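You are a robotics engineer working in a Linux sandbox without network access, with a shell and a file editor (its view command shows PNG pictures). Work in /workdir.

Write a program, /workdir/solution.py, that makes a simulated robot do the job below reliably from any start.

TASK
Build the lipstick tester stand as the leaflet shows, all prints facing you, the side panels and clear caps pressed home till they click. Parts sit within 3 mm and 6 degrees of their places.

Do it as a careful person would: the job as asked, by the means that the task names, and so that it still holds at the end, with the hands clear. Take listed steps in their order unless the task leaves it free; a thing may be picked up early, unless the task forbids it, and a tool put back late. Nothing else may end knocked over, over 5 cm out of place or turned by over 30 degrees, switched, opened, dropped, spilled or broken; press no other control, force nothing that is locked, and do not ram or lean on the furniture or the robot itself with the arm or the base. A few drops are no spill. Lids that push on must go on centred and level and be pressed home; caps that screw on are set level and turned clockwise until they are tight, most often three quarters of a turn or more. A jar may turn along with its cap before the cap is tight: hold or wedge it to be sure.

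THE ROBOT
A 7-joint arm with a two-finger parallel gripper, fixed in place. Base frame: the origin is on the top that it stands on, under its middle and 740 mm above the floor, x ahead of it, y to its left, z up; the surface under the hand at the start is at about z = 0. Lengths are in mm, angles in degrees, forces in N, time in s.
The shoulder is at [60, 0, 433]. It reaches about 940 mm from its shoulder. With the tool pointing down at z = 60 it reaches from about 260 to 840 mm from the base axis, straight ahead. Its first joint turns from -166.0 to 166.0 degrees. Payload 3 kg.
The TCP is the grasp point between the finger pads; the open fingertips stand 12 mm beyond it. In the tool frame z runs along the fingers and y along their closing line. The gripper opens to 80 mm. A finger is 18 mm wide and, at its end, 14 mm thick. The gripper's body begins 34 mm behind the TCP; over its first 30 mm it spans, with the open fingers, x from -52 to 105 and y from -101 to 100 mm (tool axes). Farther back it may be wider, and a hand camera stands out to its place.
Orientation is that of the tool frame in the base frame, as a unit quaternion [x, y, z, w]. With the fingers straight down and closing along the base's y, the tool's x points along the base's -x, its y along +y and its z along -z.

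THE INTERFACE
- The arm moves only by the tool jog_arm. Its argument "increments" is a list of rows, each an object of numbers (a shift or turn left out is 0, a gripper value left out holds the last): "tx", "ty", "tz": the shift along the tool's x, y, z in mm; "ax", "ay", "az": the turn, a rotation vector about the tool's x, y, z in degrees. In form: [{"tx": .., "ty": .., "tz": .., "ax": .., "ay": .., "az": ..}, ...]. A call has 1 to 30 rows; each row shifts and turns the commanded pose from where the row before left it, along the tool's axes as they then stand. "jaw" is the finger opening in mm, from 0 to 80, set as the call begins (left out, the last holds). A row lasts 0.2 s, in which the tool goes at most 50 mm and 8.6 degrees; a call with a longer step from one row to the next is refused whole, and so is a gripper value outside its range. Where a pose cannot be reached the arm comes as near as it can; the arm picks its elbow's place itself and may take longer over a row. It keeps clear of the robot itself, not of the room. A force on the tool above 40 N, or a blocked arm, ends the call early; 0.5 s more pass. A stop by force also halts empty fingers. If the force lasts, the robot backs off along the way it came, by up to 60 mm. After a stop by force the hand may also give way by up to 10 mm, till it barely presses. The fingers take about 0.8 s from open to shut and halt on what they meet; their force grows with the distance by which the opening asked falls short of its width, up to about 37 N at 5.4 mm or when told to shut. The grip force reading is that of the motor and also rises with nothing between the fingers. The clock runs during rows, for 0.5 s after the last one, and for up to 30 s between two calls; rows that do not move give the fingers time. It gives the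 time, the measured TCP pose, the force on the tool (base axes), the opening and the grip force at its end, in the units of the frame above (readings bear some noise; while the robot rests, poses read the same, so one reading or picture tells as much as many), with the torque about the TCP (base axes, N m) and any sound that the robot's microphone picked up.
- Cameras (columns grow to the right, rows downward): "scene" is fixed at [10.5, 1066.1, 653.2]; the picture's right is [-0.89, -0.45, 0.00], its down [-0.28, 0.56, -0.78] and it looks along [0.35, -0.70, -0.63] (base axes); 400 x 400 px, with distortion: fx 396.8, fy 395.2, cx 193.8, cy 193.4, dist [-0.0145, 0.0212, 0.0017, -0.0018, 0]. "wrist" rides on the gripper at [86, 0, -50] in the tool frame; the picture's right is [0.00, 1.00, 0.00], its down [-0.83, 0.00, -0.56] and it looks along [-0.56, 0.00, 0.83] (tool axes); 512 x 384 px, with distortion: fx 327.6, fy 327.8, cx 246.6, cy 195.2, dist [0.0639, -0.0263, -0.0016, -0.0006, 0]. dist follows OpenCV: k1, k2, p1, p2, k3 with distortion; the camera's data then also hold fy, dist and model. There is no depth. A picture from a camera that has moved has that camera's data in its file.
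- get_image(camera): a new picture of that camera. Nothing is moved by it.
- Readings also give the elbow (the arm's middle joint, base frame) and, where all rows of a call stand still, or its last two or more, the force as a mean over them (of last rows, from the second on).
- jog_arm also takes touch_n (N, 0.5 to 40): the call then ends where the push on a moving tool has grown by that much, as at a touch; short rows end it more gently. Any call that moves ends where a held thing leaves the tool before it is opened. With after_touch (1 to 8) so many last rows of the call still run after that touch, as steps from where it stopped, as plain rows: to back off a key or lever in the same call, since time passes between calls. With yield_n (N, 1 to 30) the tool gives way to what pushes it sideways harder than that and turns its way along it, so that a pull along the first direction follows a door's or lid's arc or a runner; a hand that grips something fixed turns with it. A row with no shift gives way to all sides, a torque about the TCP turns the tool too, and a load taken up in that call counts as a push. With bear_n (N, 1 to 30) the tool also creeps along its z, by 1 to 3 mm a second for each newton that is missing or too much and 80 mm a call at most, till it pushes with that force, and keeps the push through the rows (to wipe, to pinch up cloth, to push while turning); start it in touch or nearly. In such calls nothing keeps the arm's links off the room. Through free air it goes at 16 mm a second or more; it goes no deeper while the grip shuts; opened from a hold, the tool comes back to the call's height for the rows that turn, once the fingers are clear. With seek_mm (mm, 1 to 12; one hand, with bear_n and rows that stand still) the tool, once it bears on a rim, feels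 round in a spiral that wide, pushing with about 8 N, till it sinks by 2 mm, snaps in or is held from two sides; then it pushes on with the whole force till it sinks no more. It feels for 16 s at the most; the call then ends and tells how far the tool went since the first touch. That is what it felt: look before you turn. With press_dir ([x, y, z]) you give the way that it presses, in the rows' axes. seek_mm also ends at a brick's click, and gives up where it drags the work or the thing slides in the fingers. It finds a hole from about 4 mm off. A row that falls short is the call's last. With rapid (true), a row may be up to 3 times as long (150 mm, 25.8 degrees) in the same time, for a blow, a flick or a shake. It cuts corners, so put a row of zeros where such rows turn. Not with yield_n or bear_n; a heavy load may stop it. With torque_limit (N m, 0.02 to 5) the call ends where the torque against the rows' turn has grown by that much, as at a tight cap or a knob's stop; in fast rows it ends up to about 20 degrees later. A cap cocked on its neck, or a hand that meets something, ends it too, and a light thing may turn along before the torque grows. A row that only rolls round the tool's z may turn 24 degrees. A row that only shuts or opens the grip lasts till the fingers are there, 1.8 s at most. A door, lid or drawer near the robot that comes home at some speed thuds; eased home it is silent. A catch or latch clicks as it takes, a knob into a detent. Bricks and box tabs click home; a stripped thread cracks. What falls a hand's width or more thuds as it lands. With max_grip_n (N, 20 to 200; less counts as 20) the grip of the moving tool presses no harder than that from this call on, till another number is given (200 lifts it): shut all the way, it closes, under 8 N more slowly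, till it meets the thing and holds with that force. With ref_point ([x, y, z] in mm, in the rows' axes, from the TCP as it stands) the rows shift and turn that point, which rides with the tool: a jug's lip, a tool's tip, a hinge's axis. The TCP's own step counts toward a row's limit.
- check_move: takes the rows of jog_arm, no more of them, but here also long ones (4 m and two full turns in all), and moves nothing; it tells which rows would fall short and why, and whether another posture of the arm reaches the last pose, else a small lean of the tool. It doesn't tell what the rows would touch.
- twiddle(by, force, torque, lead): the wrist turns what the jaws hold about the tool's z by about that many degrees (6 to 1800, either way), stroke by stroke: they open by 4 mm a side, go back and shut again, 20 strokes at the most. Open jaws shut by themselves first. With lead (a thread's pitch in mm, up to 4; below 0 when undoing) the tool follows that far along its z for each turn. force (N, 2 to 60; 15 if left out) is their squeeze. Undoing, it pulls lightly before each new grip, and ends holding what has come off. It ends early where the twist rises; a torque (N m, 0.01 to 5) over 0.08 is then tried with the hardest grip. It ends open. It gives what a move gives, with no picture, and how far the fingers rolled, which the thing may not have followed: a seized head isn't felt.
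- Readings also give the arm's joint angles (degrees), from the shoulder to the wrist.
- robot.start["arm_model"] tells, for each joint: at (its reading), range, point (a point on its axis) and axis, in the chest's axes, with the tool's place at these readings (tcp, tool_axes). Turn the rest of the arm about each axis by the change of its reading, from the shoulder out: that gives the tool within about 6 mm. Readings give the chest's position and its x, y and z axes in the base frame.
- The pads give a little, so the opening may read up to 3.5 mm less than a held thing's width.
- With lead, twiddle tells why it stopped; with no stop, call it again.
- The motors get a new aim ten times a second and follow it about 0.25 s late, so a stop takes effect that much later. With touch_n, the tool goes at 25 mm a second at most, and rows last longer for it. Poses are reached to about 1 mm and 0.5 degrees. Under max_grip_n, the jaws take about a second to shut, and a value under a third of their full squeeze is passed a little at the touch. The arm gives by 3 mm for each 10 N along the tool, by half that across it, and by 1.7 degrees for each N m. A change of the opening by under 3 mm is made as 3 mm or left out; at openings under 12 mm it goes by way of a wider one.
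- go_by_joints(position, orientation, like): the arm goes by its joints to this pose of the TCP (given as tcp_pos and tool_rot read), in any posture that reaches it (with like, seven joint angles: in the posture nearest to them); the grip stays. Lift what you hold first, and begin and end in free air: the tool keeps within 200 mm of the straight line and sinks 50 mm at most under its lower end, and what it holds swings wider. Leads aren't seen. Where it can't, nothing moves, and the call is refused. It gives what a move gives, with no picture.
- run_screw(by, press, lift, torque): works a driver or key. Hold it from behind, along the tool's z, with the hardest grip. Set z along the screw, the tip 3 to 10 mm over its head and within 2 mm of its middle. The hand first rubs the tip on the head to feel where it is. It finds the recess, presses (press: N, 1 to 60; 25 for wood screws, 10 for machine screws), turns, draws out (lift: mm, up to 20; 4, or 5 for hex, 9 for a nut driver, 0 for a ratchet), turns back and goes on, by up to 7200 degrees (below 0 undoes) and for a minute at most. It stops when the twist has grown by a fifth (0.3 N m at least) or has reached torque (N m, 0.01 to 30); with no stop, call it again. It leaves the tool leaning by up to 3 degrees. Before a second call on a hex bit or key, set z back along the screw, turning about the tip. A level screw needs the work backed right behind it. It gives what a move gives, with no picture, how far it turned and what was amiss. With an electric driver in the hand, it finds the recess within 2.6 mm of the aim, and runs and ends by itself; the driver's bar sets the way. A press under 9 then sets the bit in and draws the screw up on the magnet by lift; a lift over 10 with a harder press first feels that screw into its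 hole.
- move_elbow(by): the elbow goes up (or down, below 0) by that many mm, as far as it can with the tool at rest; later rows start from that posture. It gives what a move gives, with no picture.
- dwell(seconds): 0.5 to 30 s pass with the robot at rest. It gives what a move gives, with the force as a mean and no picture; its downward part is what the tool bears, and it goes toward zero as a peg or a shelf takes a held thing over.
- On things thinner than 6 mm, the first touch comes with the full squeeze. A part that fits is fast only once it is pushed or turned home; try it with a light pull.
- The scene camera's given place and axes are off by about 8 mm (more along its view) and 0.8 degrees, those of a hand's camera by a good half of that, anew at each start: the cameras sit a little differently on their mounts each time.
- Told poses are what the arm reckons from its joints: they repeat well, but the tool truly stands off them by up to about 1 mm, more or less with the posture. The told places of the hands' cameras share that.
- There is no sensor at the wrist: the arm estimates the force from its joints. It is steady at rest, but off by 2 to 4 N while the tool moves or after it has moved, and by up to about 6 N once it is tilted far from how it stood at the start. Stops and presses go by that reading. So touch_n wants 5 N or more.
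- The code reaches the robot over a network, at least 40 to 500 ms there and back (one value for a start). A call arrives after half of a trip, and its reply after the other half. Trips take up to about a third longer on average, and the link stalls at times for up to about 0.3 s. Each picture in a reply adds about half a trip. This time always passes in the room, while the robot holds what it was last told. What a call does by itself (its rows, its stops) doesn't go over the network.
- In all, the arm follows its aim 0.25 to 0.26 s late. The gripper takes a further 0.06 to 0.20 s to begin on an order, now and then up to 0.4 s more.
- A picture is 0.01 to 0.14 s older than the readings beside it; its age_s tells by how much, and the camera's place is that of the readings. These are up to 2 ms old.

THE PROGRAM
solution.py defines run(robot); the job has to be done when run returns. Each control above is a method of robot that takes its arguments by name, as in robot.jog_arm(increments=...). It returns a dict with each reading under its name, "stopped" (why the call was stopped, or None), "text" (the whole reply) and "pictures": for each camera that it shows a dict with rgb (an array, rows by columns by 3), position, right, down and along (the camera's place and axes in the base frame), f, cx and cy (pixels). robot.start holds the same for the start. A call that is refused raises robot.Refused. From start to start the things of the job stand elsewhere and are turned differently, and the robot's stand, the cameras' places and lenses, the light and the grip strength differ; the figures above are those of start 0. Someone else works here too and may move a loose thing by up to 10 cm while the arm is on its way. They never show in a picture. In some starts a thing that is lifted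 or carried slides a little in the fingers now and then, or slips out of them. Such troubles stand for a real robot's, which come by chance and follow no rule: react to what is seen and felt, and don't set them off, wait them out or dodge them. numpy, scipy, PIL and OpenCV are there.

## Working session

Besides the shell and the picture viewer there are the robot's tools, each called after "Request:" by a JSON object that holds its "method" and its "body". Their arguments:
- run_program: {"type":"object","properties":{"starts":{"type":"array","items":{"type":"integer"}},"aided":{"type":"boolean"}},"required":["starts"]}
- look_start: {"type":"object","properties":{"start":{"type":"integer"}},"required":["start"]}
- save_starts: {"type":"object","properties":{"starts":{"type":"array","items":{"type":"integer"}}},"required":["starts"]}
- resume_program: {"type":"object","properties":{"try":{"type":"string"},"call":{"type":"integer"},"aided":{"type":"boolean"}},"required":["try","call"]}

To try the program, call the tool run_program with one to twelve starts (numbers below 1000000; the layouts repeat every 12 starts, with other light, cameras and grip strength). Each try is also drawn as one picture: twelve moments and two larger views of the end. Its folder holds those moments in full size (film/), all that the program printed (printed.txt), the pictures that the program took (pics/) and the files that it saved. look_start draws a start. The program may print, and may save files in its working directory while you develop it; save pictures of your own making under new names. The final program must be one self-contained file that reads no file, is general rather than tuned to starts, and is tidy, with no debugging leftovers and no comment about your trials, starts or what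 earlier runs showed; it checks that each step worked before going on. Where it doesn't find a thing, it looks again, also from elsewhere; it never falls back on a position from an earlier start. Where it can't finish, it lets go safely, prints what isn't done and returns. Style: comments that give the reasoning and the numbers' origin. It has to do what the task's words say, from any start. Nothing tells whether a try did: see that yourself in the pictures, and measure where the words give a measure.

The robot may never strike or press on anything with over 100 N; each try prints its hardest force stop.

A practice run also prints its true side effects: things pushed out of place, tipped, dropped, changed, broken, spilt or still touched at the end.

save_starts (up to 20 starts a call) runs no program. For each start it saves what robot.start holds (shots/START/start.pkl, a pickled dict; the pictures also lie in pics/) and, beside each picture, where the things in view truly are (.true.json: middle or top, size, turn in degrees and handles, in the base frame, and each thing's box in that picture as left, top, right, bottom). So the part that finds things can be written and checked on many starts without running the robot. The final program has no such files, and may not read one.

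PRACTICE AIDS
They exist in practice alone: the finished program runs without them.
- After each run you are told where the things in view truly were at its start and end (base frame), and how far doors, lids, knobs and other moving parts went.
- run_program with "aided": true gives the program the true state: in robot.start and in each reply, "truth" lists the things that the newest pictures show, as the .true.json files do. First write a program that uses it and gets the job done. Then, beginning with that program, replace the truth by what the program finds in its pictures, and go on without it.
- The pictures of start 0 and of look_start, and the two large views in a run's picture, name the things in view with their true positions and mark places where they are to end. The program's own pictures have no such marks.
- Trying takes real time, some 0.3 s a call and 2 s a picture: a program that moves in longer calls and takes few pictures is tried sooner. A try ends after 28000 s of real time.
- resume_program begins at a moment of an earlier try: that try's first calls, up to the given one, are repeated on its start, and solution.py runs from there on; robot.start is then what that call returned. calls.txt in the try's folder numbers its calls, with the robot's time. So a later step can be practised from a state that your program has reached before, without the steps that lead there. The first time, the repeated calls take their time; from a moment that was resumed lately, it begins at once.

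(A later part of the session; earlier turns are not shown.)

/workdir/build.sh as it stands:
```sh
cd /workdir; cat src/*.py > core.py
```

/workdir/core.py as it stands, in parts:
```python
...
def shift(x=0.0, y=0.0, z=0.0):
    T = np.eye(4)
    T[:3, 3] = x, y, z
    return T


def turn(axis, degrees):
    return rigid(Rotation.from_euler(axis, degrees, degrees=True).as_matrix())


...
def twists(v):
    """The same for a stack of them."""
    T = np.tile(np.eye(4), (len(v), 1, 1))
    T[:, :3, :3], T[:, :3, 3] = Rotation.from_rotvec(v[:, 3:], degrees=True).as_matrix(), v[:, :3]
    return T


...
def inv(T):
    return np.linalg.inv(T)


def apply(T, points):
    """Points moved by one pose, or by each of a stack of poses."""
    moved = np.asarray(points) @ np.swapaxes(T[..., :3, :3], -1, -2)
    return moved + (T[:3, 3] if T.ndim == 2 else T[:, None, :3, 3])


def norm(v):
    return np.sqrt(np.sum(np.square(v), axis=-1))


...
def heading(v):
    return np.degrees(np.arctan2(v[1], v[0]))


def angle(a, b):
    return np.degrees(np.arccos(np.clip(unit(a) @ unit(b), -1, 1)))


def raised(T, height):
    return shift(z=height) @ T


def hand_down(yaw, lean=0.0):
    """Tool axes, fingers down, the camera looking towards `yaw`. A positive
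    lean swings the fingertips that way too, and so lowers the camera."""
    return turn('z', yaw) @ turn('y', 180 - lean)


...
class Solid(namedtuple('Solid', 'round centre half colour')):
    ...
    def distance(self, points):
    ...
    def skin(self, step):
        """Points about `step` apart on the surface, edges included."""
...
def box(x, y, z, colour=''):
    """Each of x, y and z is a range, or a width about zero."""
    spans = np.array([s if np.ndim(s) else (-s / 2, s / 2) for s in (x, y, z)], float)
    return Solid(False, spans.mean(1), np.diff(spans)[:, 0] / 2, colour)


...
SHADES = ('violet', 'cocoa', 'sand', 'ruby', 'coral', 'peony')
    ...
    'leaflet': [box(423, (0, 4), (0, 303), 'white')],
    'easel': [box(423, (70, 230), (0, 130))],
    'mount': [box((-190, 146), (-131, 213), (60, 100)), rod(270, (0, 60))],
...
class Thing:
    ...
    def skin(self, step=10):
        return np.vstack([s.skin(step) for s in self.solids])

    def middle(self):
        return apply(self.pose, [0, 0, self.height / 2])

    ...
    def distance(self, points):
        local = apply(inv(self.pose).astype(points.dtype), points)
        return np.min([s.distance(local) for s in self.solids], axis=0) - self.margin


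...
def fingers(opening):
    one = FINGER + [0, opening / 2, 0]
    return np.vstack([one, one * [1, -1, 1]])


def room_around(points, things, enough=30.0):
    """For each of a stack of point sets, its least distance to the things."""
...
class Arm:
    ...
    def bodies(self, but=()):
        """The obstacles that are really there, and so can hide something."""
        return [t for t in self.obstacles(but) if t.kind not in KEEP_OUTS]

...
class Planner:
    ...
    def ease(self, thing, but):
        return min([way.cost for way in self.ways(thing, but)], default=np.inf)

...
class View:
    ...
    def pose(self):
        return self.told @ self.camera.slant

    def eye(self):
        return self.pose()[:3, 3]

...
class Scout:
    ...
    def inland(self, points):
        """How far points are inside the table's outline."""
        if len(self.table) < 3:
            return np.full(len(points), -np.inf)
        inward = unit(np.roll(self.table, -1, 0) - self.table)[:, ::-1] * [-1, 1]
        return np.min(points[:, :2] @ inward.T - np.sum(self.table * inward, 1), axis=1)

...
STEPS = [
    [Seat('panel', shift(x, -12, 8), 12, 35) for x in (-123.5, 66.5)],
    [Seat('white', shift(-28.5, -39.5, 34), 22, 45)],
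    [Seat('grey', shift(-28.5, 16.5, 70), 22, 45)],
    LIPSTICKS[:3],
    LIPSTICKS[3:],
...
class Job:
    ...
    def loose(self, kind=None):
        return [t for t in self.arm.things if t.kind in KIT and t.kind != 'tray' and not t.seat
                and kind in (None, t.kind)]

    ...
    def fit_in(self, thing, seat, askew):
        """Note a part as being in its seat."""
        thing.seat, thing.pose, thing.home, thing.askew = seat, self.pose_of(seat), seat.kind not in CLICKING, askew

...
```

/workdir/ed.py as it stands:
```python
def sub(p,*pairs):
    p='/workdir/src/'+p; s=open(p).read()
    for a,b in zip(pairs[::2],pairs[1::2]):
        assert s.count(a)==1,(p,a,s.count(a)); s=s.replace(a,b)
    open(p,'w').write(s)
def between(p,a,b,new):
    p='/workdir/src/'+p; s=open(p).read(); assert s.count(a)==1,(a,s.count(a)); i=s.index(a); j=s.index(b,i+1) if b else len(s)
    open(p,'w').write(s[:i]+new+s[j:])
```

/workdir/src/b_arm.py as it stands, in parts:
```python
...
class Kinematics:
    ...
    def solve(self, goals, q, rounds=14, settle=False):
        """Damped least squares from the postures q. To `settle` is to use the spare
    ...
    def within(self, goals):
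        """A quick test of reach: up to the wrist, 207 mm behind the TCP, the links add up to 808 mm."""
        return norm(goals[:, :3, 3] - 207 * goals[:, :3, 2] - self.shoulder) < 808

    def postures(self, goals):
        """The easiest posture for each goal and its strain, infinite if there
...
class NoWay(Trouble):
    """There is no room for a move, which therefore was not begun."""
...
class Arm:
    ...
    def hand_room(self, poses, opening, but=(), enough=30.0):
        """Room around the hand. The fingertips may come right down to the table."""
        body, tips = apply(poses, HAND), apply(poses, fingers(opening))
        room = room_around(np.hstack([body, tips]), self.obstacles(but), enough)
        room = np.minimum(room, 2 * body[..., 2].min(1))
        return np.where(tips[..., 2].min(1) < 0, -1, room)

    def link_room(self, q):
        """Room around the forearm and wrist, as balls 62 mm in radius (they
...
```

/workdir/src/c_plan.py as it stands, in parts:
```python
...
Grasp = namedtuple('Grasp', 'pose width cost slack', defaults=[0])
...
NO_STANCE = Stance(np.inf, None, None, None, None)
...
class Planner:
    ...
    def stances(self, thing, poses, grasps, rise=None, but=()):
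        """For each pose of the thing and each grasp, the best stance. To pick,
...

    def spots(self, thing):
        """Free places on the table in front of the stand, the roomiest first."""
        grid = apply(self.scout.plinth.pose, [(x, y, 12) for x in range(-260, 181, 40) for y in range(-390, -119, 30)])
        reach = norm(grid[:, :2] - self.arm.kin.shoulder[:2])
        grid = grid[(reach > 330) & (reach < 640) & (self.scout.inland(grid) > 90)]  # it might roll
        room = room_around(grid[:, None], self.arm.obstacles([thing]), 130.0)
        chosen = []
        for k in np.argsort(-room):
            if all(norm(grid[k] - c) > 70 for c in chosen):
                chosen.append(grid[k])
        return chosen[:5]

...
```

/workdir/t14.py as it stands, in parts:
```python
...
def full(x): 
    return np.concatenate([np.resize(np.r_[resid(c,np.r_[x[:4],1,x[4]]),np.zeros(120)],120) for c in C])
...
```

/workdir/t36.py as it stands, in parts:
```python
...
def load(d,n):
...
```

View /tmp/a.png

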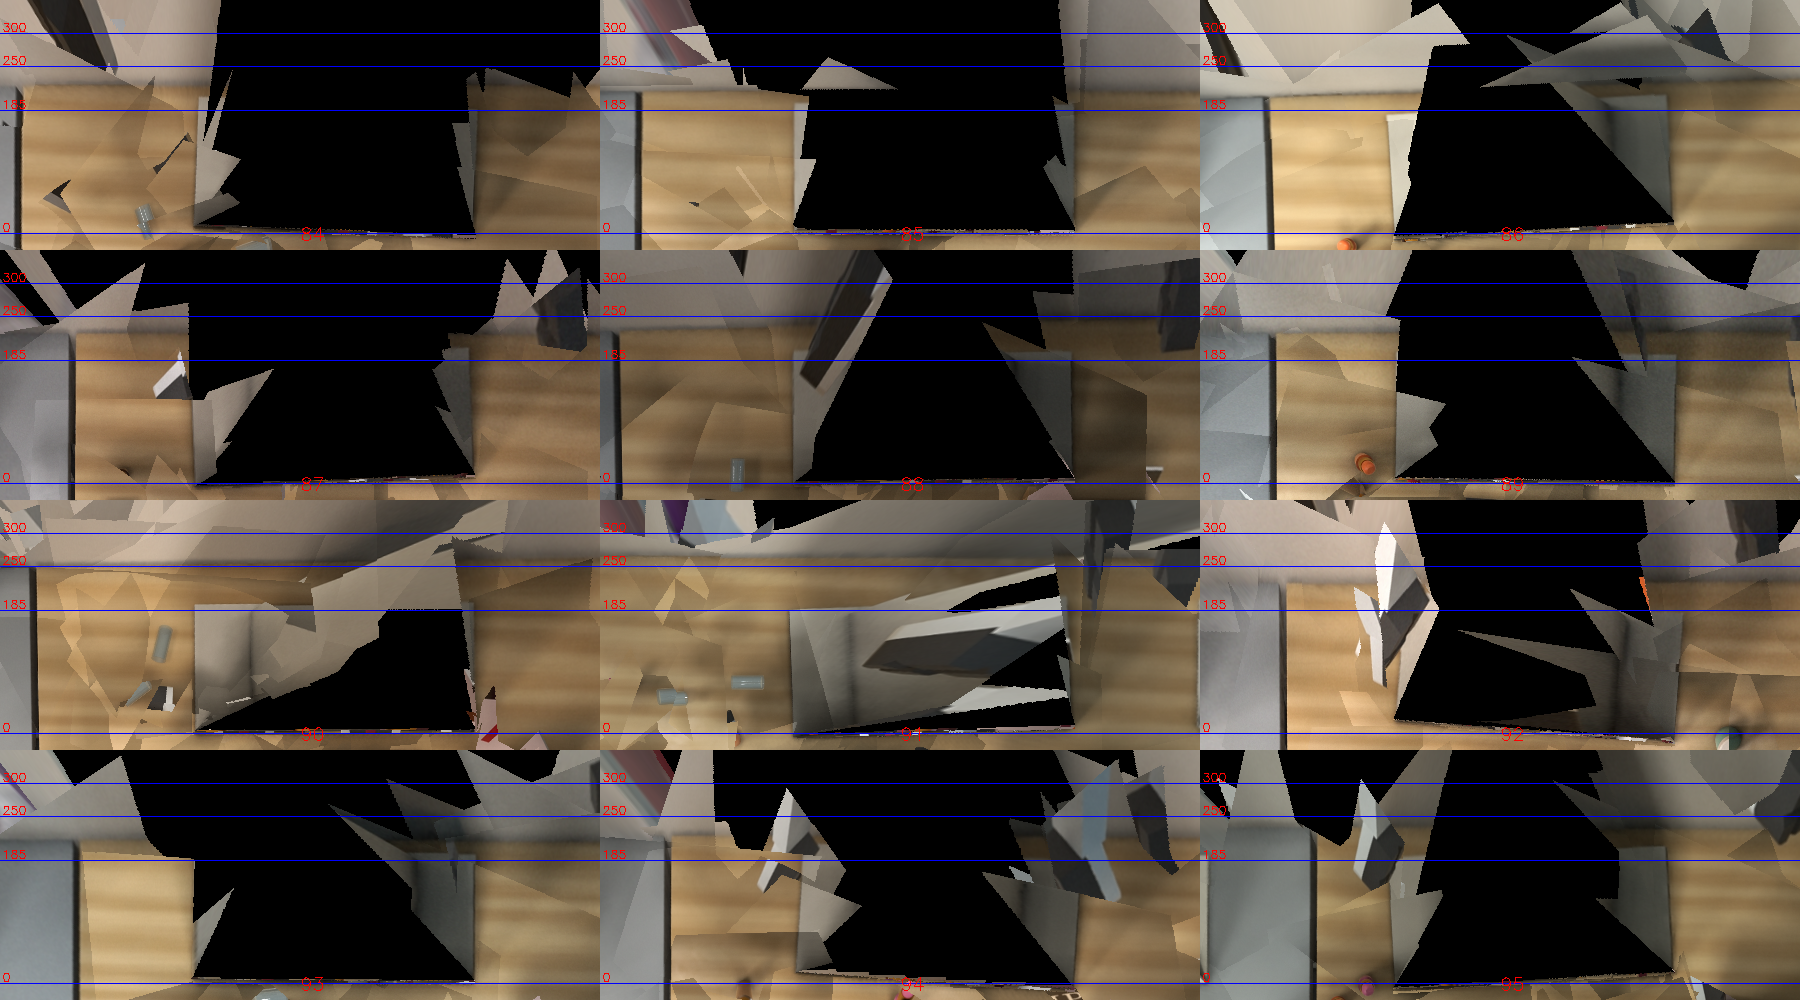

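```bash
cd /workdir && ls -d runs/05[0-5]_* | tr '\n' ' '; ls runs/055_start72; cat droptest.py | head -60; ls t*.py | tr '\n' ' '
```

```text
runs/053_start257 runs/053_start319 runs/053_start350 runs/053_start392 runs/053_start65 runs/053_start70 runs/054_start205 runs/054_start286 runs/054_start304 runs/054_start306 runs/054_start349 runs/054_start397 runs/055_start72 runs/055_start73 runs/055_start74 runs/055_start75 runs/055_start76 runs/055_start77 runs/055_start78 runs/055_start79 calls.txt
film
film.png
log.pkl
pics
printed.txt
refused.txt
solution.py
states.pkl
trace.txt
# dev: drop each of the chosen kinds once on its way, to practise the recovery
import core,tracer,numpy as np
from core import *
def run(robot,kinds=('panel','panel','white','grey'),steps=3):
    g=np.random.default_rng(int(abs(robot.start['pictures']['wrist']['f']*1000+robot.start['tcp_pos'][0]*10))); todo=list(kinds); del core.STEPS[steps:]
    insert=Job.insert; seen=set()
    def ins(s,seat):
        arm=s.arm; t=arm.held
        if t.kind in todo and id(seat) not in seen:
            todo.remove(t.kind); seen.add(id(seat)); where=g.choice(['lift','mid','mid','hover'])
            st=s.planner.stances(t,[s.pose_of(seat)],[Grasp(inv(arm.hold),arm.grip,0)],seat.rise,s.hosts(seat))[0][0]
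            if where=='lift': arm.line(raised(arm.pose,g.uniform(20,60)))
            elif where=='hover': arm.travel(st.start,st.q)
            else:
                lift,stops=arm.route(st.start,st.q)
                if lift: arm.line(raised(arm.pose,lift))
                path=np.vstack([np.linspace(a,b,10) for a,b in zip(stops,stops[1:])]); k=int(g.uniform(0.25,0.85)*len(path))
                for q in stops[1:k//10+1]: arm.swing(q)
                arm.swing(path[k])
            arm.held=None; arm.jog(arm.aim@shift(*g.normal(0,6,2)),jaw=arm.width+25.,still=5); print('DROP',t.kind,where,arm.pose[:3,3].round())
            raise Lost(t,[arm.pose[:3,3]])
        insert(s,seat)
    Job.insert=ins
    if steps<4: Job.clear_back=lambda s:None
    tracer.run(robot)
t1.py t10.py t11.py t12.py t13.py t14.py t15.py t16.py t17.py t18.py t19.py t2.py t20.py t21.py t22.py t23.py t24.py t25.py t26.py t27.py t28.py t29.py t3.py t30.py t31.py t32.py t33.py t34.py t35.py t36.py t37.py t38.py t39.py t4.py t40.py t41.py t42.py t43.py t44.py t45.py t46.py t47.py t48.py t49.py t5.py t50.py t51.py t52.py t53.py t54.py t6.py t60.py t61.py t62.py t7.py t8.py t9.py tab.py tracer.py 
```

```bash
cd /workdir && for l in 0 1 2 3 4 5 6 7 8 9 10 11; do echo -n "$l: "; for d in $(ls -d runs/0[45]*_start*); do s=${d##*start}; if [ $((s%12)) = $l ] && [ -s $d/states.pkl ]; then echo -n "${d#runs/} "; fi; done; echo; done; grep -l "moved\|Monte" t*.py | head; head -50 t50.py
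```

```text
0: 042_start60 055_start72 
1: 042_start61 054_start205 054_start349 054_start397 055_start73 
2: 042_start62 053_start350 055_start74 
3: 042_start63 055_start75 
4: 042_start64 054_start304 055_start76 
5: 053_start257 053_start65 055_start77 
6: 042_start66 054_start306 055_start78 
7: 042_start67 053_start319 055_start79 
8: 042_start68 053_start392 
9: 042_start69 
10: 042_start70 053_start70 054_start286 
11: 042_start71 
import t36,re,cv2,ov,numpy as np
from core import *
d,n=[c for c in t36.cases() if '036_start44' in c[0]][0]
j,views=t36.load(d,n); sc=j.scout
for kind in dict.fromkeys(KIT):
    while sc.missing(kind):
        t=sc.find(kind,views)
        if not t: break
        if kind=='cap': print(t.middle().round(),round(sc.refine(t,views),2),Matcher('cap',views,[x for x in j.arm.bodies([t]) if x.kind not in SUPPORTS]).score(t.pose[None]))
for _ in range(2):
    t=sc.find('cap',views)
    if t: print('extra',t.middle().round(),round(sc.refine(t,views),2),Matcher('cap',views,[x for x in j.arm.bodies([t]) if x.kind not in SUPPORTS]).score(t.pose[None]))
ims=[]
for P in([248,390,10],[730,271,10]):
    for v in views:
        x,y=v.project(np.array(P,float)).round().astype(int)
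        if 0<x<512 and 0<y<384:
            ims.append(cv2.resize(np.pad(v.rgb.astype(np.uint8),((40,40),(40,40),(0,0)))[y:y+80,x:x+80],(200,200)))
cv2.imwrite('v/a.png',ov.grid(ims,6)[...,::-1])
```

```bash
cd /workdir && cat > t63.py <<'EOF'
# Monte Carlo: a part is moved by up to 100 mm just before its pick; can it be grasped?
import core, glob, pickle, numpy as np, sys, time
from core import *
RUNS=['055_start%d'%s for s in range(72,80)]+['053_start392','042_start69','054_start286','042_start71']
class R:
    Refused=Exception
    start=pickle.load(open(sorted(glob.glob('shots/*/start.pkl'))[0],'rb'))
def states(run):
    f=open(f'runs/{run}/states.pkl','rb'); out=[]
    while True:
        try: out.append(pickle.load(f))
        except EOFError: return out
def scene(run):
    for st in states(run):
        kinds=[k for k,_ in st[1]]
        if 'unseen' not in kinds and kinds.count('cap')==6: break
    job=Job(R()); job.arm.things=[Thing(k,p,m[0]) for (k,p),m in zip(st[1],st[6])]
    job.scout.plinth=next(t for t in job.arm.things if t.kind=='plinth'); job.scout.table=st[7]
    return job
def cases(n,seed=0):
    g=np.random.default_rng(seed); out=[]
    for li,run in enumerate(RUNS):
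        job=scene(run); arm=job.arm
        for step in STEPS:
            for seat in step:
                t=min(job.loose(seat.kind),key=lambda t:norm(t.middle()))
                if t.round or t.kind in('white','grey'):
                    k=0
                    for _ in range(50):
                        r,a,y=g.uniform(40,100),g.uniform(0,6.283),g.uniform(-45,45)
                        m=t.middle()*(X+Y); pose=shift(*m+r*np.array([np.cos(a),np.sin(a),0]))@turn('z',y)@shift(*-m)@t.pose
                        P=apply(pose,t.skin(8)); pose=raised(pose,-P[:,2].min()); P=apply(pose,t.skin(8))
                        real=[o for o in arm.bodies([t])]
                        ez=next(o for o in arm.things if o.kind=='easel'); loc=apply(inv(ez.pose),P)
                        if room_around(P[None],real)[0]<3 or job.scout.inland(P).min()<15 or ((np.abs(loc[:,0])<212)&(loc[:,1]>0)).any(): continue
                        out.append((li,[(o.kind,o.pose,o.margin,o.seat is not None) for o in arm.things if o is not t],t.kind,pose,job.scout.table)); k+=1
                        if k==n: break
                job.fit_in(t,seat,False); t.margin=0
    return out
def build(c):
    job=Job(R()); job.arm.things=[Thing(k,p,m) for k,p,m,s in c[1]]
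    for t,e in zip(job.arm.things,c[1]): t.seat=STEPS[0][0] if e[3] else None
    job.scout.plinth=next(t for t in job.arm.things if t.kind=='plinth'); job.scout.table=c[4]
    t=Thing(c[2],c[3]); job.arm.things.append(t); return job,t
def test(c,mod=None,tries=3):
    job,t=build(c)
    if mod: mod(job)
    for _ in range(tries):
        e=job.planner.ease(t,[o for o in job.loose() if o.round and o is not t])
        if np.isfinite(e): break
    return e
if __name__=='__main__':
    from multiprocessing import Pool
    cs=cases(6); print(len(cs)); t0=time.time()
    with Pool(2) as p: es=p.map(test,cs,8)
    pickle.dump((cs,es),open('/tmp/mc.pkl','wb')); print(time.time()-t0)
    for kind in ('white','grey','lip','cap','pot'):
        e=np.array([e for c,e in zip(cs,es) if c[2]==kind or kind=='lip' and c[2] in SHADES]); print(kind,len(e),'inf',np.isinf(e).sum(),'>25',((e>25)&np.isfinite(e)).sum())
EOF
OMP_NUM_THREADS=1 OPENBLAS_NUM_THREADS=1 python3 t63.py
```

```text
1037
113.76263737678528
white 71 inf 0 >25 0
grey 72 inf 1 >25 0
lip 425 inf 24 >25 0
cap 397 inf 23 >25 0
pot 72 inf 0 >25 0
```

```bash
cd /workdir && cat > t64.py <<'EOF'
from t63 import *
cs,es=pickle.load(open('/tmp/mc.pkl','rb'))
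def drop(*kinds):
    def m(job): job.arm.things=[t for t in job.arm.things if t.kind not in kinds]
    return m
bad=[c for c,e in zip(cs,es) if np.isinf(e)]
def one(c):
    job,t=build(c); ez=next(o for o in job.arm.things if o.kind=='easel')
    why=[k[0] for k in (('wall',),('easel',),('leaflet',),('goods',),('tray',),('mount',),('sign',),('rack','card'),('plinth','panel','white','grey')) if np.isfinite(test(c,drop(*k),1))]
    free=np.isfinite(test(c,lambda j:j.arm.things.__setitem__(slice(None),[j.arm.things[-1]]),1))
    return '%2d %-6s r%4.0f plinth%s easel%s %s %s'%(c[0],c[2],norm(t.middle()[:2]),apply(inv(job.scout.plinth.pose),t.middle())[:2].round().astype(int),apply(inv(ez.pose),t.middle())[:2].round().astype(int),why,'' if free else 'OUT OF REACH')
if __name__=='__main__':
    from multiprocessing import Pool
    with Pool(2) as p: print('\n'.join(p.map(one,bad)))
EOF
OMP_NUM_THREADS=1 OPENBLAS_NUM_THREADS=1 python3 t64.py
```

```text
 0 cap    r 598 plinth[ 18 120] easel[-24 -22] [] 
 0 cap    r 645 plinth[-95  90] easel[-135  -58] ['leaflet', 'plinth'] 
 0 cap    r 601 plinth[ 16 122] easel[-26 -20] [] 
 0 cap    r 587 plinth[-2 93] easel[-42 -50] [] 
 1 sand   r 936 plinth[-352  105] easel[-384  -46] [] OUT OF REACH
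 1 sand   r 962 plinth[-357  146] easel[-389   -5] [] OUT OF REACH
 1 cap    r 906 plinth[-319  101] easel[-351  -50] [] 
 2 violet r 943 plinth[-353   49] easel[-319  -23] [] OUT OF REACH
 2 violet r 931 plinth[-374  -48] easel[-353 -117] [] OUT OF REACH
 2 coral  r 997 plinth[-358  165] easel[-308   92] [] OUT OF REACH
 2 coral  r 941 plinth[-361   23] easel[-330  -47] [] OUT OF REACH
 2 coral  r 911 plinth[-289  112] easel[-247   31] ['leaflet'] 
 2 coral  r 931 plinth[-356    7] easel[-327  -64] [] OUT OF REACH
 2 coral  r 968 plinth[-370   74] easel[-333    4] [] OUT OF REACH
 2 cap    r 924 plinth[-344   20] easel[-314  -53] [] OUT OF REACH
 2 cap    r 906 plinth[-365 -111] easel[-352 -179] [] OUT OF REACH
 3 cocoa  r 907 plinth[-341  198] easel[-324   80] ['leaflet'] 
 4 coral  r 994 plinth[-352  226] easel[-406   94] [] OUT OF REACH
 4 coral  r 997 plinth[-347  237] easel[-401  105] [] OUT OF REACH
 4 coral  r 987 plinth[-319  254] easel[-373  123] [] OUT OF REACH
 4 cap    r 929 plinth[-278  213] easel[-331   83] [] OUT OF REACH
 4 cap    r 882 plinth[-209  219] easel[-263   91] [] 
 4 cap    r 921 plinth[-291  186] easel[-343   56] [] OUT OF REACH
 4 cap    r 866 plinth[-222  182] easel[-274   53] ['leaflet'] 
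 5 sand   r 823 plinth[-260  147] easel[-224   50] ['leaflet'] 
 5 coral  r 871 plinth[-289  188] easel[-251   92] [] 
 5 coral  r 906 plinth[-363  151] easel[-327   59] [] 
 5 coral  r 925 plinth[-385  151] easel[-349   61] [] OUT OF REACH
 6 cap    r 855 plinth[-262  240] easel[-281  129] [] 
 6 cap    r 909 plinth[-325  249] easel[-344  137] [] 
 6 cap    r 789 plinth[-217  191] easel[-236   80] [] 
 7 grey   r 404 plinth[ 34 -98] easel[-101 -203] ['plinth'] 
 7 peony  r 925 plinth[-372  228] easel[-495  139] [] OUT OF REACH
 7 peony  r 935 plinth[-378  237] easel[-500  149] [] OUT OF REACH
 7 cap    r 889 plinth[-316  237] easel[-438  146] [] 
 8 coral  r 972 plinth[-338  209] easel[-314   14] [] OUT OF REACH
 8 coral  r 949 plinth[-360  137] easel[-327  -60] [] OUT OF REACH
 8 cap    r 926 plinth[-297  185] easel[-271   -5] [] OUT OF REACH
 8 cap    r 926 plinth[-315  163] easel[-285  -29] [] OUT OF REACH
 8 cap    r 890 plinth[-270  161] easel[-241  -26] [] 
 8 cap    r 921 plinth[-283  195] easel[-258    6] [] OUT OF REACH
 8 cap    r 926 plinth[-364   88] easel[-325 -109] [] OUT OF REACH
 8 cap    r 906 plinth[-371   34] easel[-326 -164] [] OUT OF REACH
 8 cap    r 912 plinth[-369   50] easel[-325 -148] [] OUT OF REACH
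 9 cap    r 699 plinth[-78 131] easel[-50 -19] ['leaflet'] 
10 sand   r 826 plinth[-256  201] easel[-231   42] ['leaflet'] 
11 peony  r 896 plinth[-359  191] easel[-275   53] ['leaflet'] 
11 peony  r 918 plinth[-379  201] easel[-295   63] [] OUT OF REACH
```

```bash
cd /workdir && cat > t65.py <<'EOF'
# spread of the table's back edge as measured in many runs
from t63 import *
import collections
res=collections.defaultdict(list)
for d in sorted(glob.glob('runs/0[45]*_start*/states.pkl')):
    run=d.split('/')[1]
    try: job=scene(run)
    except Exception as e: continue
    ez=[o for o in job.arm.things if o.kind=='easel']
    if not ez: continue
    ez=ez[0].pose; tb=job.scout.table; stand=job.scout.plinth.pose
    turns=[stand@turn('z',a) for a in np.arange(-15,16)]
    ends=[((tb-ez[:2,3])@T[:2,1]).max() for T in turns]; k=np.argmin(ends)
    w=[o for o in job.arm.things if o.kind=='wall'][0].pose
    res[int(run.split('start')[1])%12].append('%s:%.0f/%.0f(%.0f)'%(run[2:3]+run[9:],ends[k],heading(turns[k][:,0]),heading(w[:,0])))
for l in sorted(res): print(l,' '.join(res[l]))
EOF
python3 t65.py
```

```text
0 260:219/-90(-90) 572:224/-91(-90)
1 261:215/-134(-135) 4205:211/-135(-135) 4349:213/-135(-134) 4397:212/-135(-135) 573:215/-135(-135)
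2 262:217/-136(-135) 3350:219/-136(-136) 574:221/-135(-135)
3 263:219/-180(-180) 575:221/-180(179)
4 264:238/-135(-135) 4304:232/-137(-135) 576:237/-135(-135)
5 3257:221/-91(-90) 365:220/-91(-90) 577:223/-90(-90)
6 266:258/-135(-135) 4306:259/-135(-135) 578:254/-135(-135)
7 267:265/-180(-180) 3319:219/170(-180) 579:264/-180(179)
8 268:232/-134(-135) 3392:229/-135(-135)
9 269:210/179(180)
10 370:198/-140(-134) 4286:206/-138(-136)
11 271:159/-80(-90)
```

```bash
cd /workdir && cp core.py core_final1.py && mkdir -p bak57 && cp src/*.py bak57/ && cat ed.py && cat > e1.py <<'EOF'
from ed import *
sub('a_shapes',"""    'easel': [box(423, (70, 230), (0, 130))],""","""    'easel': [box(416, (0, 197), (-4, 0)), box(256, (70, 197), (0, 130))],  # its foot, and its two ribs""")
EOF
cat > t66.py <<'EOF'
from t63 import *
cs,es=pickle.load(open('/tmp/mc.pkl','rb'))
bad=[c for c,e in zip(cs,es) if np.isinf(e)]
def mod(job):
    w=next(o for o in job.arm.things if o.kind=='wall'); foot=w.pose@shift(y=-185)
    depth=((job.scout.table-foot[:2,3])@foot[:2,1]).max()
    w.pose=foot@shift(y=max(depth-20,185) if depth<280 else 185)
def one(c):
    job,t=build(c); ez=next(o for o in job.arm.things if o.kind=='easel')
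    e=test(c,mod,3)
    return e,'%2d %-6s r%4.0f plinth%s easel%s %.0f'%(c[0],c[2],norm(t.middle()[:2]),apply(inv(job.scout.plinth.pose),t.middle())[:2].round().astype(int),apply(inv(ez.pose),t.middle())[:2].round().astype(int),e)
if __name__=='__main__':
    from multiprocessing import Pool
    S=pickle.load(open('/tmp/s90.pkl','rb')); c=[c for c in cs if c[0]==6 and c[2]=='cap'][-1]
    bad.append((6,c[1],'cap',S['cap'],c[4]))
    t0=time.time()
    with Pool(2) as p: r=p.map(one,bad)
    print(sum(np.isinf(e) for e,_ in r),'of',len(r),time.time()-t0)
    if len(sys.argv)>1: print('\n'.join(s for e,s in r if np.isinf(e) or sys.argv[1]=='all'))
    print(r[-1][1])
EOF
```

```text
def sub(p,*pairs):
    p='/workdir/src/'+p; s=open(p).read()
    for a,b in zip(pairs[::2],pairs[1::2]):
        assert s.count(a)==1,(p,a,s.count(a)); s=s.replace(a,b)
    open(p,'w').write(s)
def between(p,a,b,new):
    p='/workdir/src/'+p; s=open(p).read(); assert s.count(a)==1,(a,s.count(a)); i=s.index(a); j=s.index(b,i+1) if b else len(s)
    open(p,'w').write(s[:i]+new+s[j:])
```

```bash
cd /workdir && sed -i "s/'a_shapes'/'a_shapes.py'/" e1.py && export OMP_NUM_THREADS=1 OPENBLAS_NUM_THREADS=1 && python3 t66.py && PYTHONPATH=. python3 e1.py && sh build.sh && python3 t66.py all
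```

```text
49 of 49 21.727903127670288
 6 cap    r 841 plinth[-241  242] easel[-260  131] inf
49 of 49 23.188867330551147
 0 cap    r 598 plinth[ 18 120] easel[-24 -22] inf
 0 cap    r 645 plinth[-95  90] easel[-135  -58] inf
 0 cap    r 601 plinth[ 16 122] easel[-26 -20] inf
 0 cap    r 587 plinth[-2 93] easel[-42 -50] inf
 1 sand   r 936 plinth[-352  105] easel[-384  -46] inf
 1 sand   r 962 plinth[-357  146] easel[-389   -5] inf
 1 cap    r 906 plinth[-319  101] easel[-351  -50] inf
 2 violet r 943 plinth[-353   49] easel[-319  -23] inf
 2 violet r 931 plinth[-374  -48] easel[-353 -117] inf
 2 coral  r 997 plinth[-358  165] easel[-308   92] inf
 2 coral  r 941 plinth[-361   23] easel[-330  -47] inf
 2 coral  r 911 plinth[-289  112] easel[-247   31] inf
 2 coral  r 931 plinth[-356    7] easel[-327  -64] inf
 2 coral  r 968 plinth[-370   74] easel[-333    4] inf
 2 cap    r 924 plinth[-344   20] easel[-314  -53] inf
 2 cap    r 906 plinth[-365 -111] easel[-352 -179] inf
 3 cocoa  r 907 plinth[-341  198] easel[-324   80] inf
 4 coral  r 994 plinth[-352  226] easel[-406   94] inf
 4 coral  r 997 plinth[-347  237] easel[-401  105] inf
 4 coral  r 987 plinth[-319  254] easel[-373  123] inf
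 4 cap    r 929 plinth[-278  213] easel[-331   83] inf
 4 cap    r 882 plinth[-209  219] easel[-263   91] inf
 4 cap    r 921 plinth[-291  186] easel[-343   56] inf
 4 cap    r 866 plinth[-222  182] easel[-274   53] inf
 5 sand   r 823 plinth[-260  147] easel[-224   50] inf
 5 coral  r 871 plinth[-289  188] easel[-251   92] inf
 5 coral  r 906 plinth[-363  151] easel[-327   59] inf
 5 coral  r 925 plinth[-385  151] easel[-349   61] inf
 6 cap    r 855 plinth[-262  240] easel[-281  129] inf
 6 cap    r 909 plinth[-325  249] easel[-344  137] inf
 6 cap    r 789 plinth[-217  191] easel[-236   80] inf
 7 grey   r 404 plinth[ 34 -98] easel[-101 -203] inf
 7 peony  r 925 plinth[-372  228] easel[-495  139] inf
 7 peony  r 935 plinth[-378  237] easel[-500  149] inf
 7 cap    r 889 plinth[-316  237] easel[-438  146] inf
 8 coral  r 972 plinth[-338  209] easel[-314   14] inf
 8 coral  r 949 plinth[-360  137] easel[-327  -60] inf
 8 cap    r 926 plinth[-297  185] easel[-271   -5] inf
 8 cap    r 926 plinth[-315  163] easel[-285  -29] inf
 8 cap    r 890 plinth[-270  161] easel[-241  -26] inf
 8 cap    r 921 plinth[-283  195] easel[-258    6] inf
 8 cap    r 926 plinth[-364   88] easel[-325 -109] inf
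 8 cap    r 906 plinth[-371   34] easel[-326 -164] inf
 8 cap    r 912 plinth[-369   50] easel[-325 -148] inf
 9 cap    r 699 plinth[-78 131] easel[-50 -19] inf
10 sand   r 826 plinth[-256  201] easel[-231   42] inf
11 peony  r 896 plinth[-359  191] easel[-275   53] inf
11 peony  r 918 plinth[-379  201] easel[-295   63] inf
 6 cap    r 841 plinth[-241  242] easel[-260  131] inf
 6 cap    r 841 plinth[-241  242] easel[-260  131] inf
```

```bash
cd /workdir && cat > t67.py <<'EOF'
from t66 import *
def one(c):
    job,t=build(c); mod(job); arm=job.arm; g=np.random.default_rng(1); N=6000
    but=[t]+[o for o in job.loose() if o.round and o is not t]
    standing=abs(t.pose[2,2])>0.7
    az=g.uniform(0,360,N); tilt=g.uniform(0,80,N); roll=g.uniform(0,360,N)
    T=np.tile(np.eye(4),(N,1,1)); T[:,:3,:3]=Rotation.from_euler('ZYZ',np.c_[az,180-tilt,roll],degrees=True).as_matrix()
    top=t.middle()*(X+Y)+(48 if standing else 21)*Z
    res=[]
    for mode in ('touch','grasp'):
        T2=T.copy()
        if mode=='touch' and not standing:
            P=apply(T,fingers(0)); low=P[np.arange(N),P[...,2].argmin(1)]; T2[:,:3,3]=top-low; op=0
        else:
            op=26+6*(not standing)
            P=apply(T,fingers(op)); T2[:,:3,3]=top*(X+Y)-T[:,:3,2]*(X+Y)*g.uniform(0,12,(N,1)); T2[:,2,3]=np.maximum(11,1.5-P[...,2].min(1)) if not standing else 37-P[...,2].min(1)
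            if mode=='grasp': T2=T2[np.abs(T2[:,2,1])<0.5]
        ok=arm.kin.within(T2); n1=ok.sum(); T2=T2[ok]
        if len(T2): T2=T2[arm.hand_room(T2,op,but,12.)>1]
        n2=len(T2); n3=n4=0; info=''
        if n2:
            T2=T2[:400]; q,s=arm.kin.postures(T2); ok=np.isfinite(s); n3=ok.sum()
            if n3:
                lr=arm.link_room(q[ok]); n4=(lr>8).sum(); k=np.argmax(lr); B=T2[ok][k]; info='lr%.0f tilt%.0f y%.2f'%(lr.max(),angle(B[:3,2],-Z),B[2,1])
        res.append('%s %d>%d>%d>%d %s'%(mode[0],n1,n2,n3,n4,info))
    ez=next(o for o in job.arm.things if o.kind=='easel')
    return '%2d %-6s r%4.0f e%s | %s'%(c[0],c[2],norm(t.middle()[:2]),apply(inv(ez.pose),t.middle())[:2].round().astype(int),' | '.join(res))
if __name__=='__main__':
    from multiprocessing import Pool
    S=pickle.load(open('/tmp/s90.pkl','rb')); c=[c for c in cs if c[0]==6 and c[2]=='cap'][-1]
    bad.append((6,c[1],'cap',S['cap'],c[4]))
    with Pool(2) as p: print('\n'.join(p.map(one,[c for c in bad if c[2]!='grey'])))
EOF
OMP_NUM_THREADS=1 OPENBLAS_NUM_THREADS=1 python3 t67.py
```

```text
 0 cap    r 598 e[-24 -22] | t 5933>7>7>2 lr32 tilt11 y-0.16 | g 3924>0>0>0 
 0 cap    r 645 e[-135  -58] | t 5489>60>60>44 lr38 tilt33 y-0.54 | g 3740>9>9>9 lr38 tilt31 y-0.48
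 0 cap    r 601 e[-26 -20] | t 5915>6>6>0 lr-1 tilt21 y0.07 | g 3917>0>0>0 
 0 cap    r 587 e[-42 -50] | t 5962>7>7>4 lr12 tilt2 y-0.03 | g 3945>0>0>0 
 1 sand   r 936 e[-384  -46] | t 958>587>0>0  | g 457>348>0>0 
 1 sand   r 962 e[-389   -5] | t 607>391>0>0  | g 266>206>0>0 
 1 cap    r 906 e[-351  -50] | t 1167>397>168>10 lr15 tilt34 y-0.10 | g 629>222>45>0 lr2 tilt28 y-0.42
 2 violet r 943 e[-319  -23] | t 835>352>0>0  | g 392>190>0>0 
 2 violet r 931 e[-353 -117] | t 964>485>4>4 lr38 tilt44 y0.61 | g 469>310>0>0 
 2 coral  r 997 e[-308   92] | t 190>0>0>0  | g 69>0>0>0 
 2 coral  r 941 e[-330  -47] | t 861>446>0>0  | g 404>262>0>0 
 2 coral  r 911 e[-247   31] | t 1302>158>97>13 lr30 tilt35 y-0.38 | g 689>53>20>6 lr29 tilt35 y-0.38
 2 coral  r 931 e[-327  -64] | t 986>542>15>14 lr38 tilt48 y-0.74 | g 479>340>3>2 lr23 tilt44 y0.47
 2 coral  r 968 e[-333    4] | t 492>138>0>0  | g 202>52>0>0 
 2 cap    r 924 e[-314  -53] | t 907>199>0>0  | g 449>58>0>0 
 2 cap    r 906 e[-352 -179] | t 1097>208>20>20 lr38 tilt37 y-0.24 | g 582>59>1>1 lr34 tilt41 y0.37
 3 cocoa  r 907 e[-324   80] | t 1183>216>85>59 lr38 tilt51 y-0.68 | g 587>103>15>14 lr38 tilt36 y0.47
 4 coral  r 994 e[-406   94] | t 231>101>0>0  | g 86>53>0>0 
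 4 coral  r 997 e[-401  105] | t 198>81>0>0  | g 72>41>0>0 
 4 coral  r 987 e[-373  123] | t 311>80>0>0  | g 125>39>0>0 
 4 cap    r 929 e[-331   83] | t 903>81>0>0  | g 433>36>0>0 
 4 cap    r 882 e[-263   91] | t 1616>0>0>0  | g 987>0>0>0 
 4 cap    r 921 e[-343   56] | t 985>181>2>0 lr-47 tilt63 y0.33 | g 486>95>0>0 
 4 cap    r 866 e[-274   53] | t 1938>64>41>20 lr29 tilt31 y0.05 | g 1216>20>11>5 lr19 tilt16 y-0.22
 5 sand   r 823 e[-224   50] | t 2928>1>1>1 lr38 tilt56 y-0.81 | g 2070>0>0>0 
 5 coral  r 871 e[-251   92] | t 1675>2>0>0  | g 986>0>0>0 
 5 coral  r 906 e[-327   59] | t 1043>205>53>28 lr32 tilt37 y0.57 | g 521>91>8>3 lr15 tilt37 y0.34
 5 coral  r 925 e[-349   61] | t 787>267>0>0  | g 352>121>0>0 
 6 cap    r 855 e[-281  129] | t 2195>79>62>33 lr31 tilt34 y0.54 | g 1427>78>53>16 lr27 tilt25 y0.35
 6 cap    r 909 e[-344  137] | t 1171>254>85>0 lr2 tilt39 y0.61 | g 629>176>44>0 lr7 tilt32 y0.48
 6 cap    r 789 e[-236   80] | t 3997>6>6>6 lr38 tilt35 y-0.45 | g 2809>3>3>2 lr38 tilt35 y-0.45
 7 peony  r 925 e[-495  139] | t 925>655>0>0  | g 416>351>0>0 
 7 peony  r 935 e[-500  149] | t 779>523>0>0  | g 319>262>0>0 
 7 cap    r 889 e[-438  146] | t 1236>554>177>47 lr29 tilt52 y-0.17 | g 652>356>127>19 lr13 tilt32 y0.48
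 8 coral  r 972 e[-314   14] | t 469>72>0>0  | g 189>12>0>0 
 8 coral  r 949 e[-327  -60] | t 780>435>0>0  | g 358>250>0>0 
 8 cap    r 926 e[-271   -5] | t 917>92>0>0  | g 462>30>0>0 
 8 cap    r 926 e[-285  -29] | t 910>167>0>0  | g 457>67>0>0 
 8 cap    r 890 e[-241  -26] | t 1458>287>187>26 lr18 tilt28 y-0.00 | g 845>157>84>0 lr2 tilt26 y-0.43
 8 cap    r 921 e[-258    6] | t 989>55>2>0 lr-47 tilt63 y0.33 | g 492>16>0>0 
 8 cap    r 926 e[-325 -109] | t 882>180>0>0  | g 435>68>0>0 
 8 cap    r 906 e[-326 -164] | t 1139>239>64>56 lr38 tilt35 y0.25 | g 619>116>12>12 lr29 tilt41 y0.37
 8 cap    r 912 e[-325 -148] | t 1072>219>19>13 lr38 tilt45 y-0.17 | g 563>100>7>6 lr19 tilt41 y0.37
 9 cap    r 699 e[-50 -19] | t 4976>26>26>3 lr33 tilt36 y-0.53 | g 3510>7>7>0 lr-4 tilt34 y0.42
10 sand   r 826 e[-231   42] | t 3329>7>7>7 lr38 tilt30 y-0.39 | g 2407>2>2>2 lr38 tilt30 y-0.39
11 peony  r 896 e[-275   53] | t 1169>83>25>17 lr38 tilt44 y0.61 | g 599>29>3>2 lr38 tilt35 y0.46
11 peony  r 918 e[-295   63] | t 850>35>0>0  | g 386>3>0>0 
 6 cap    r 841 e[-260  131] | t 2796>47>43>18 lr33 tilt37 y0.58 | g 1783>45>32>12 lr27 tilt29 y0.46
```

```bash
cd /workdir && export OMP_NUM_THREADS=1 OPENBLAS_NUM_THREADS=1 && sed -i 's/e=test(c,mod,3)/e=test(c,mod,15)/' t66.py && python3 t66.py all | grep -v inf
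```

```text
48 of 49 111.08766174316406
 2 coral  r 911 plinth[-289  112] easel[-247   31] 21
```

```bash
cd /workdir && cat > e2.py <<'EOF'
from ed import *
sub('c_plan.py','''    def spots(self, thing):''','''    def outlets(self, thing):
        """The level directions in which a part can slide to where it may be grasped; the shortest way first."""
        skin, others, found = apply(thing.pose, thing.skin(6)), self.arm.bodies([thing]), []
        least = min(room_around(skin[None], others)[0], 3) - 1.5  # it may be touching something already
        for side in range(0, 360, 15):
            way = turn('z', side)[:3, 0]
            for far in (50, 100, 200):
                track = skin + np.arange(10, far + 1, 10)[:, None, None] * way
                if room_around(track, others).min() < least or self.scout.inland(track[-1] + 40 * way).min() < 0:
                    break
                cost = self.ease(Thing(thing.kind, shift(*far * way) @ thing.pose), [thing])
                if np.isfinite(cost):
                    found.append((cost + far / 5, side))
                    break
        return [turn('z', side)[:3, 0] for _, side in sorted(found)]

    def shove(self, thing):
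        """A push of up to 55 mm towards the open, for a part that no grasp has room
        for. A fingertip may come at any slant. Gives the first stance and the last pose."""
        draw, tips, count = self.arm.random.uniform, fingers(14), 4000
        floor, anywhere = apply(thing.pose, thing.skin(6))[:, 2].min(), Thing('unseen', shift())
        for way in self.outlets(thing):
            tools = np.tile(np.eye(4), (count, 1, 1))
            tools[:, :3, :3] = Rotation.from_euler('ZYZ', draw([0, 127, 0], [360, 180, 360], (count, 3)), True).as_matrix()
            points = apply(tools, tips)
            lowest = points[np.arange(count), points[..., 2].argmin(1)]
            tools[:, :3, 3] = (thing.middle() * (X + Y) - lowest + draw([-12, -12, floor + 3], [12, 12, floor + 13], (count, 3))
                               - draw(12, 40, (count, 1)) * way)
            tools = tools[self.arm.kin.within(tools)]
            # The tips have to meet it low down, or it would topple, and near its middle, or it would only spin.
            points = apply(tools, tips) + 14 * way
            aside = (points - thing.middle()) @ np.cross(Z, way)
            met = thing.distance(points) < 0
            tools = tools[(met & (np.abs(aside) < 4)).any(1) & ~(met & (points[..., 2] > floor + 28)).any(1)]
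            grasps = [Grasp(tool, 0, 0) for tool in tools]
            first = self.stances(anywhere, [shift()], grasps)[0]
            grasps, first = [[x for x, s in zip(xs, first) if s is not NO_STANCE] for xs in (grasps, first)]
            later = self.stances(anywhere, [shift(*far * way) for far in (25, 45, 65)], grasps, but=[thing])
            for last in (3, 2, 1):
                costs = [sum(s.cost for s in row) for row in zip(first, *later[:last])]
                if np.isfinite(min(costs, default=np.inf)):
                    return first[np.argmin(costs)], later[last - 1][np.argmin(costs)].pose
        raise NoWay(f'the {thing.kind} is out of reach')

    def spots(self, thing):''')
EOF
PYTHONPATH=. python3 e2.py && sh build.sh && cat > t68.py <<'EOF'
from t66 import *
def one(c):
    job,t=build(c); mod(job); t0=time.process_time()
    job.arm.things=[o for o in job.arm.things if o is t or not(o in job.loose() and o.round and o.distance(t.middle())<140)]
    ez=next(o for o in job.arm.things if o.kind=='easel'); n=len(job.planner.outlets(t)); t1=time.process_time()
    try:
        s,end=job.planner.shove(t); r='c%.0f tilt%.0f push%s'%(s.cost,angle(s.pose[:3,2],-Z),(ez.pose[:3,:3].T@(end-s.pose)[:3,3]).round()[:2])
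    except NoWay: r='none'
    return '%2d %-6s r%4.0f e%s | %d outlets %.0fs | %s %.0fs'%(c[0],c[2],norm(t.middle()[:2]),apply(inv(ez.pose),t.middle())[:2].round().astype(int),n,t1-t0,r,time.process_time()-t1)
if __name__=='__main__':
    from multiprocessing import Pool
    S=pickle.load(open('/tmp/s90.pkl','rb')); c=[c for c in cs if c[0]==6 and c[2]=='cap'][-1]
    bad.append((6,c[1],'cap',S['cap'],c[4]))
    with Pool(2) as p: print('\n'.join(p.map(one,[c for c in bad if c[2]!='grey' and norm(c[3][:2,3])<925])))
EOF
OMP_NUM_THREADS=1 OPENBLAS_NUM_THREADS=1 python3 t68.py
```

```text
 0 cap    r 598 e[-24 -22] | 3 outlets 4s | none 8s
 0 cap    r 645 e[-135  -58] | 3 outlets 4s | c5 tilt22 push[25.  1.] 10s
 0 cap    r 601 e[-26 -20] | 2 outlets 4s | none 7s
 0 cap    r 587 e[-42 -50] | 1 outlets 4s | none 7s
 1 cap    r 906 e[-351  -50] | 11 outlets 10s | c7 tilt34 push[39. 23.] 12s
 2 coral  r 911 e[-247   31] | 6 outlets 4s | none 4s
 2 cap    r 906 e[-352 -179] | 1 outlets 2s | none 2s
 3 cocoa  r 907 e[-324   80] | 9 outlets 3s | none 4s
 4 cap    r 882 e[-263   91] | 3 outlets 10s | none 11s
 4 cap    r 866 e[-274   53] | 6 outlets 12s | none 14s
 5 sand   r 823 e[-224   50] | 7 outlets 5s | none 6s
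 5 coral  r 871 e[-251   92] | 5 outlets 8s | none 8s
 5 coral  r 906 e[-327   59] | 9 outlets 3s | none 3s
 5 coral  r 925 e[-349   61] | 7 outlets 4s | none 3s
 6 cap    r 855 e[-281  129] | 7 outlets 14s | c10 tilt34 push[-46. -46.] 14s
 6 cap    r 909 e[-344  137] | 7 outlets 9s | none 11s
 6 cap    r 789 e[-236   80] | 8 outlets 17s | none 27s
 7 cap    r 889 e[-438  146] | 11 outlets 6s | none 8s
 8 cap    r 890 e[-241  -26] | 8 outlets 5s | none 8s
 8 cap    r 906 e[-326 -164] | 3 outlets 3s | none 3s
 8 cap    r 912 e[-325 -148] | 4 outlets 4s | none 5s
 9 cap    r 699 e[-50 -19] | 4 outlets 5s | none 11s
10 sand   r 826 e[-231   42] | 9 outlets 6s | none 7s
11 peony  r 896 e[-275   53] | 6 outlets 3s | none 3s
11 peony  r 918 e[-295   63] | 5 outlets 3s | none 3s
 6 cap    r 841 e[-260  131] | 7 outlets 11s | none 17s
```

```bash
cd /workdir && cat > e3.py <<'EOF'
from ed import *
between('c_plan.py','    def shove(self, thing):','    def spots(self, thing):','''    def shove(self, thing):
        """A push towards the open, for a part that no grasp has room for. The shut
        fingers may come at any slant. Gives the poses to go through, and the first posture."""
        arm, random, tips = self.arm, self.arm.random, fingers(0)
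        floor = apply(thing.pose, thing.skin(6))[:, 2].min()
        slants = twists(random.uniform(-1, 1, (3000, 6)) * [0, 0, 0, 55, 55, 0]) @ np.array(
            [hand_down(yaw) for yaw in random.uniform(0, 360, 3000)])
        points = apply(slants, tips)  # their lowest corner is put over the part's middle
        slants[:, :3, 3] = thing.middle() * (X + Y) + floor * Z - points[np.arange(3000), points[..., 2].argmin(1)]
        slants = slants[arm.kin.within(slants)]
        slants = slants[np.argsort(-arm.hand_room(raised(slants, 12), 0, [thing]))[:200]]
        for way in self.outlets(thing) if len(slants) else []:
            tools = random.choice(slants, 2000) @ twists(random.normal(0, [0, 0, 0, 3, 3, 3], (2000, 6)))
            tools[:, :3, 3] += random.uniform([-12, -12, 4], [12, 12, 15], (2000, 3)) - random.uniform(12, 36, (2000, 1)) * way
            # They have to meet it low down, or it would topple, and near its middle, or it would only spin.
            points = apply(tools, tips) + 12 * way
            met, aside = thing.distance(points) < 0, (points - thing.middle()) @ np.cross(Z, way)
            tools = tools[(met & (np.abs(aside) < 5)).any(1) & ~(met & (points[..., 2] > floor + 30)).any(1)]
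            paths = np.stack([tools @ shift(z=-back) for back in (40, 20, 0)] + [shift(*far * way) @ tools for far in (22, 45)], 1)
            room = np.full(len(paths), 12.0)
            for k in (2, 4, 0, 1, 3):
                if len(paths):
                    room = np.minimum(room, arm.hand_room(paths[:, k], 0, [thing] * (k > 2), 12.0))
                    paths, room = paths[room > 1.5], room[room > 1.5]
            if len(paths):
                q, cost = arm.kin.postures(paths[:, 2])
                for k in (4, 2, 0):
                    there, fits = arm.kin.solve(paths[:, k], q)
                    cost[~fits | (arm.link_room(there) < 8)] = np.inf
                best = np.argmin(cost - room)
                if np.isfinite(cost[best]):
                    return paths[best], there[best]
        raise NoWay(f'the {thing.kind} is out of reach')

''')
EOF
PYTHONPATH=. python3 e3.py && sh build.sh && python3 - <<'EOF'
s=open('/workdir/t68.py').read()
s=s.replace("s,end=job.planner.shove(t); r='c%.0f tilt%.0f push%s'%(s.cost,angle(s.pose[:3,2],-Z),(ez.pose[:3,:3].T@(end-s.pose)[:3,3]).round()[:2])","p,q=job.planner.shove(t); r='tilt%.0f push%s'%(angle(p[2][:3,2],-Z),(ez.pose[:3,:3].T@(p[4]-p[2])[:3,3]).round()[:2])")
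open('/workdir/t68.py','w').write(s)
EOF
OMP_NUM_THREADS=1 OPENBLAS_NUM_THREADS=1 python3 t68.py
```

```text
 0 cap    r 598 e[-24 -22] | 3 outlets 4s | none 6s
 0 cap    r 645 e[-135  -58] | 3 outlets 4s | tilt22 push[45.  3.] 6s
 0 cap    r 601 e[-26 -20] | 2 outlets 4s | none 5s
 0 cap    r 587 e[-42 -50] | 1 outlets 3s | none 5s
 1 cap    r 906 e[-351  -50] | 11 outlets 9s | none 16s
 2 coral  r 911 e[-247   31] | 6 outlets 4s | none 4s
 2 cap    r 906 e[-352 -179] | 1 outlets 2s | tilt36 push[ -2. -45.] 2s
 3 cocoa  r 907 e[-324   80] | 9 outlets 3s | none 4s
 4 cap    r 882 e[-263   91] | 3 outlets 9s | none 12s
 4 cap    r 866 e[-274   53] | 6 outlets 11s | none 15s
 5 sand   r 823 e[-224   50] | 7 outlets 5s | none 6s
 5 coral  r 871 e[-251   92] | 5 outlets 7s | none 8s
 5 coral  r 906 e[-327   59] | 9 outlets 3s | none 4s
 5 coral  r 925 e[-349   61] | 7 outlets 4s | none 4s
 6 cap    r 855 e[-281  129] | 7 outlets 13s | tilt28 push[-22. -39.] 14s
 6 cap    r 909 e[-344  137] | 7 outlets 8s | none 12s
 6 cap    r 789 e[-236   80] | 8 outlets 16s | none 21s
 7 cap    r 889 e[-438  146] | 11 outlets 6s | tilt52 push[40. 21.] 12s
 8 cap    r 890 e[-241  -26] | 8 outlets 5s | none 10s
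 8 cap    r 906 e[-326 -164] | 3 outlets 3s | tilt37 push[  3. -45.] 5s
 8 cap    r 912 e[-325 -148] | 4 outlets 4s | tilt44 push[ -8. -44.] 7s
 9 cap    r 699 e[-50 -19] | 4 outlets 5s | none 7s
10 sand   r 826 e[-231   42] | 9 outlets 6s | none 7s
11 peony  r 896 e[-275   53] | 6 outlets 3s | none 4s
11 peony  r 918 e[-295   63] | 5 outlets 3s | none 3s
 6 cap    r 841 e[-260  131] | 7 outlets 12s | tilt33 push[ 12. -43.] 17s
```

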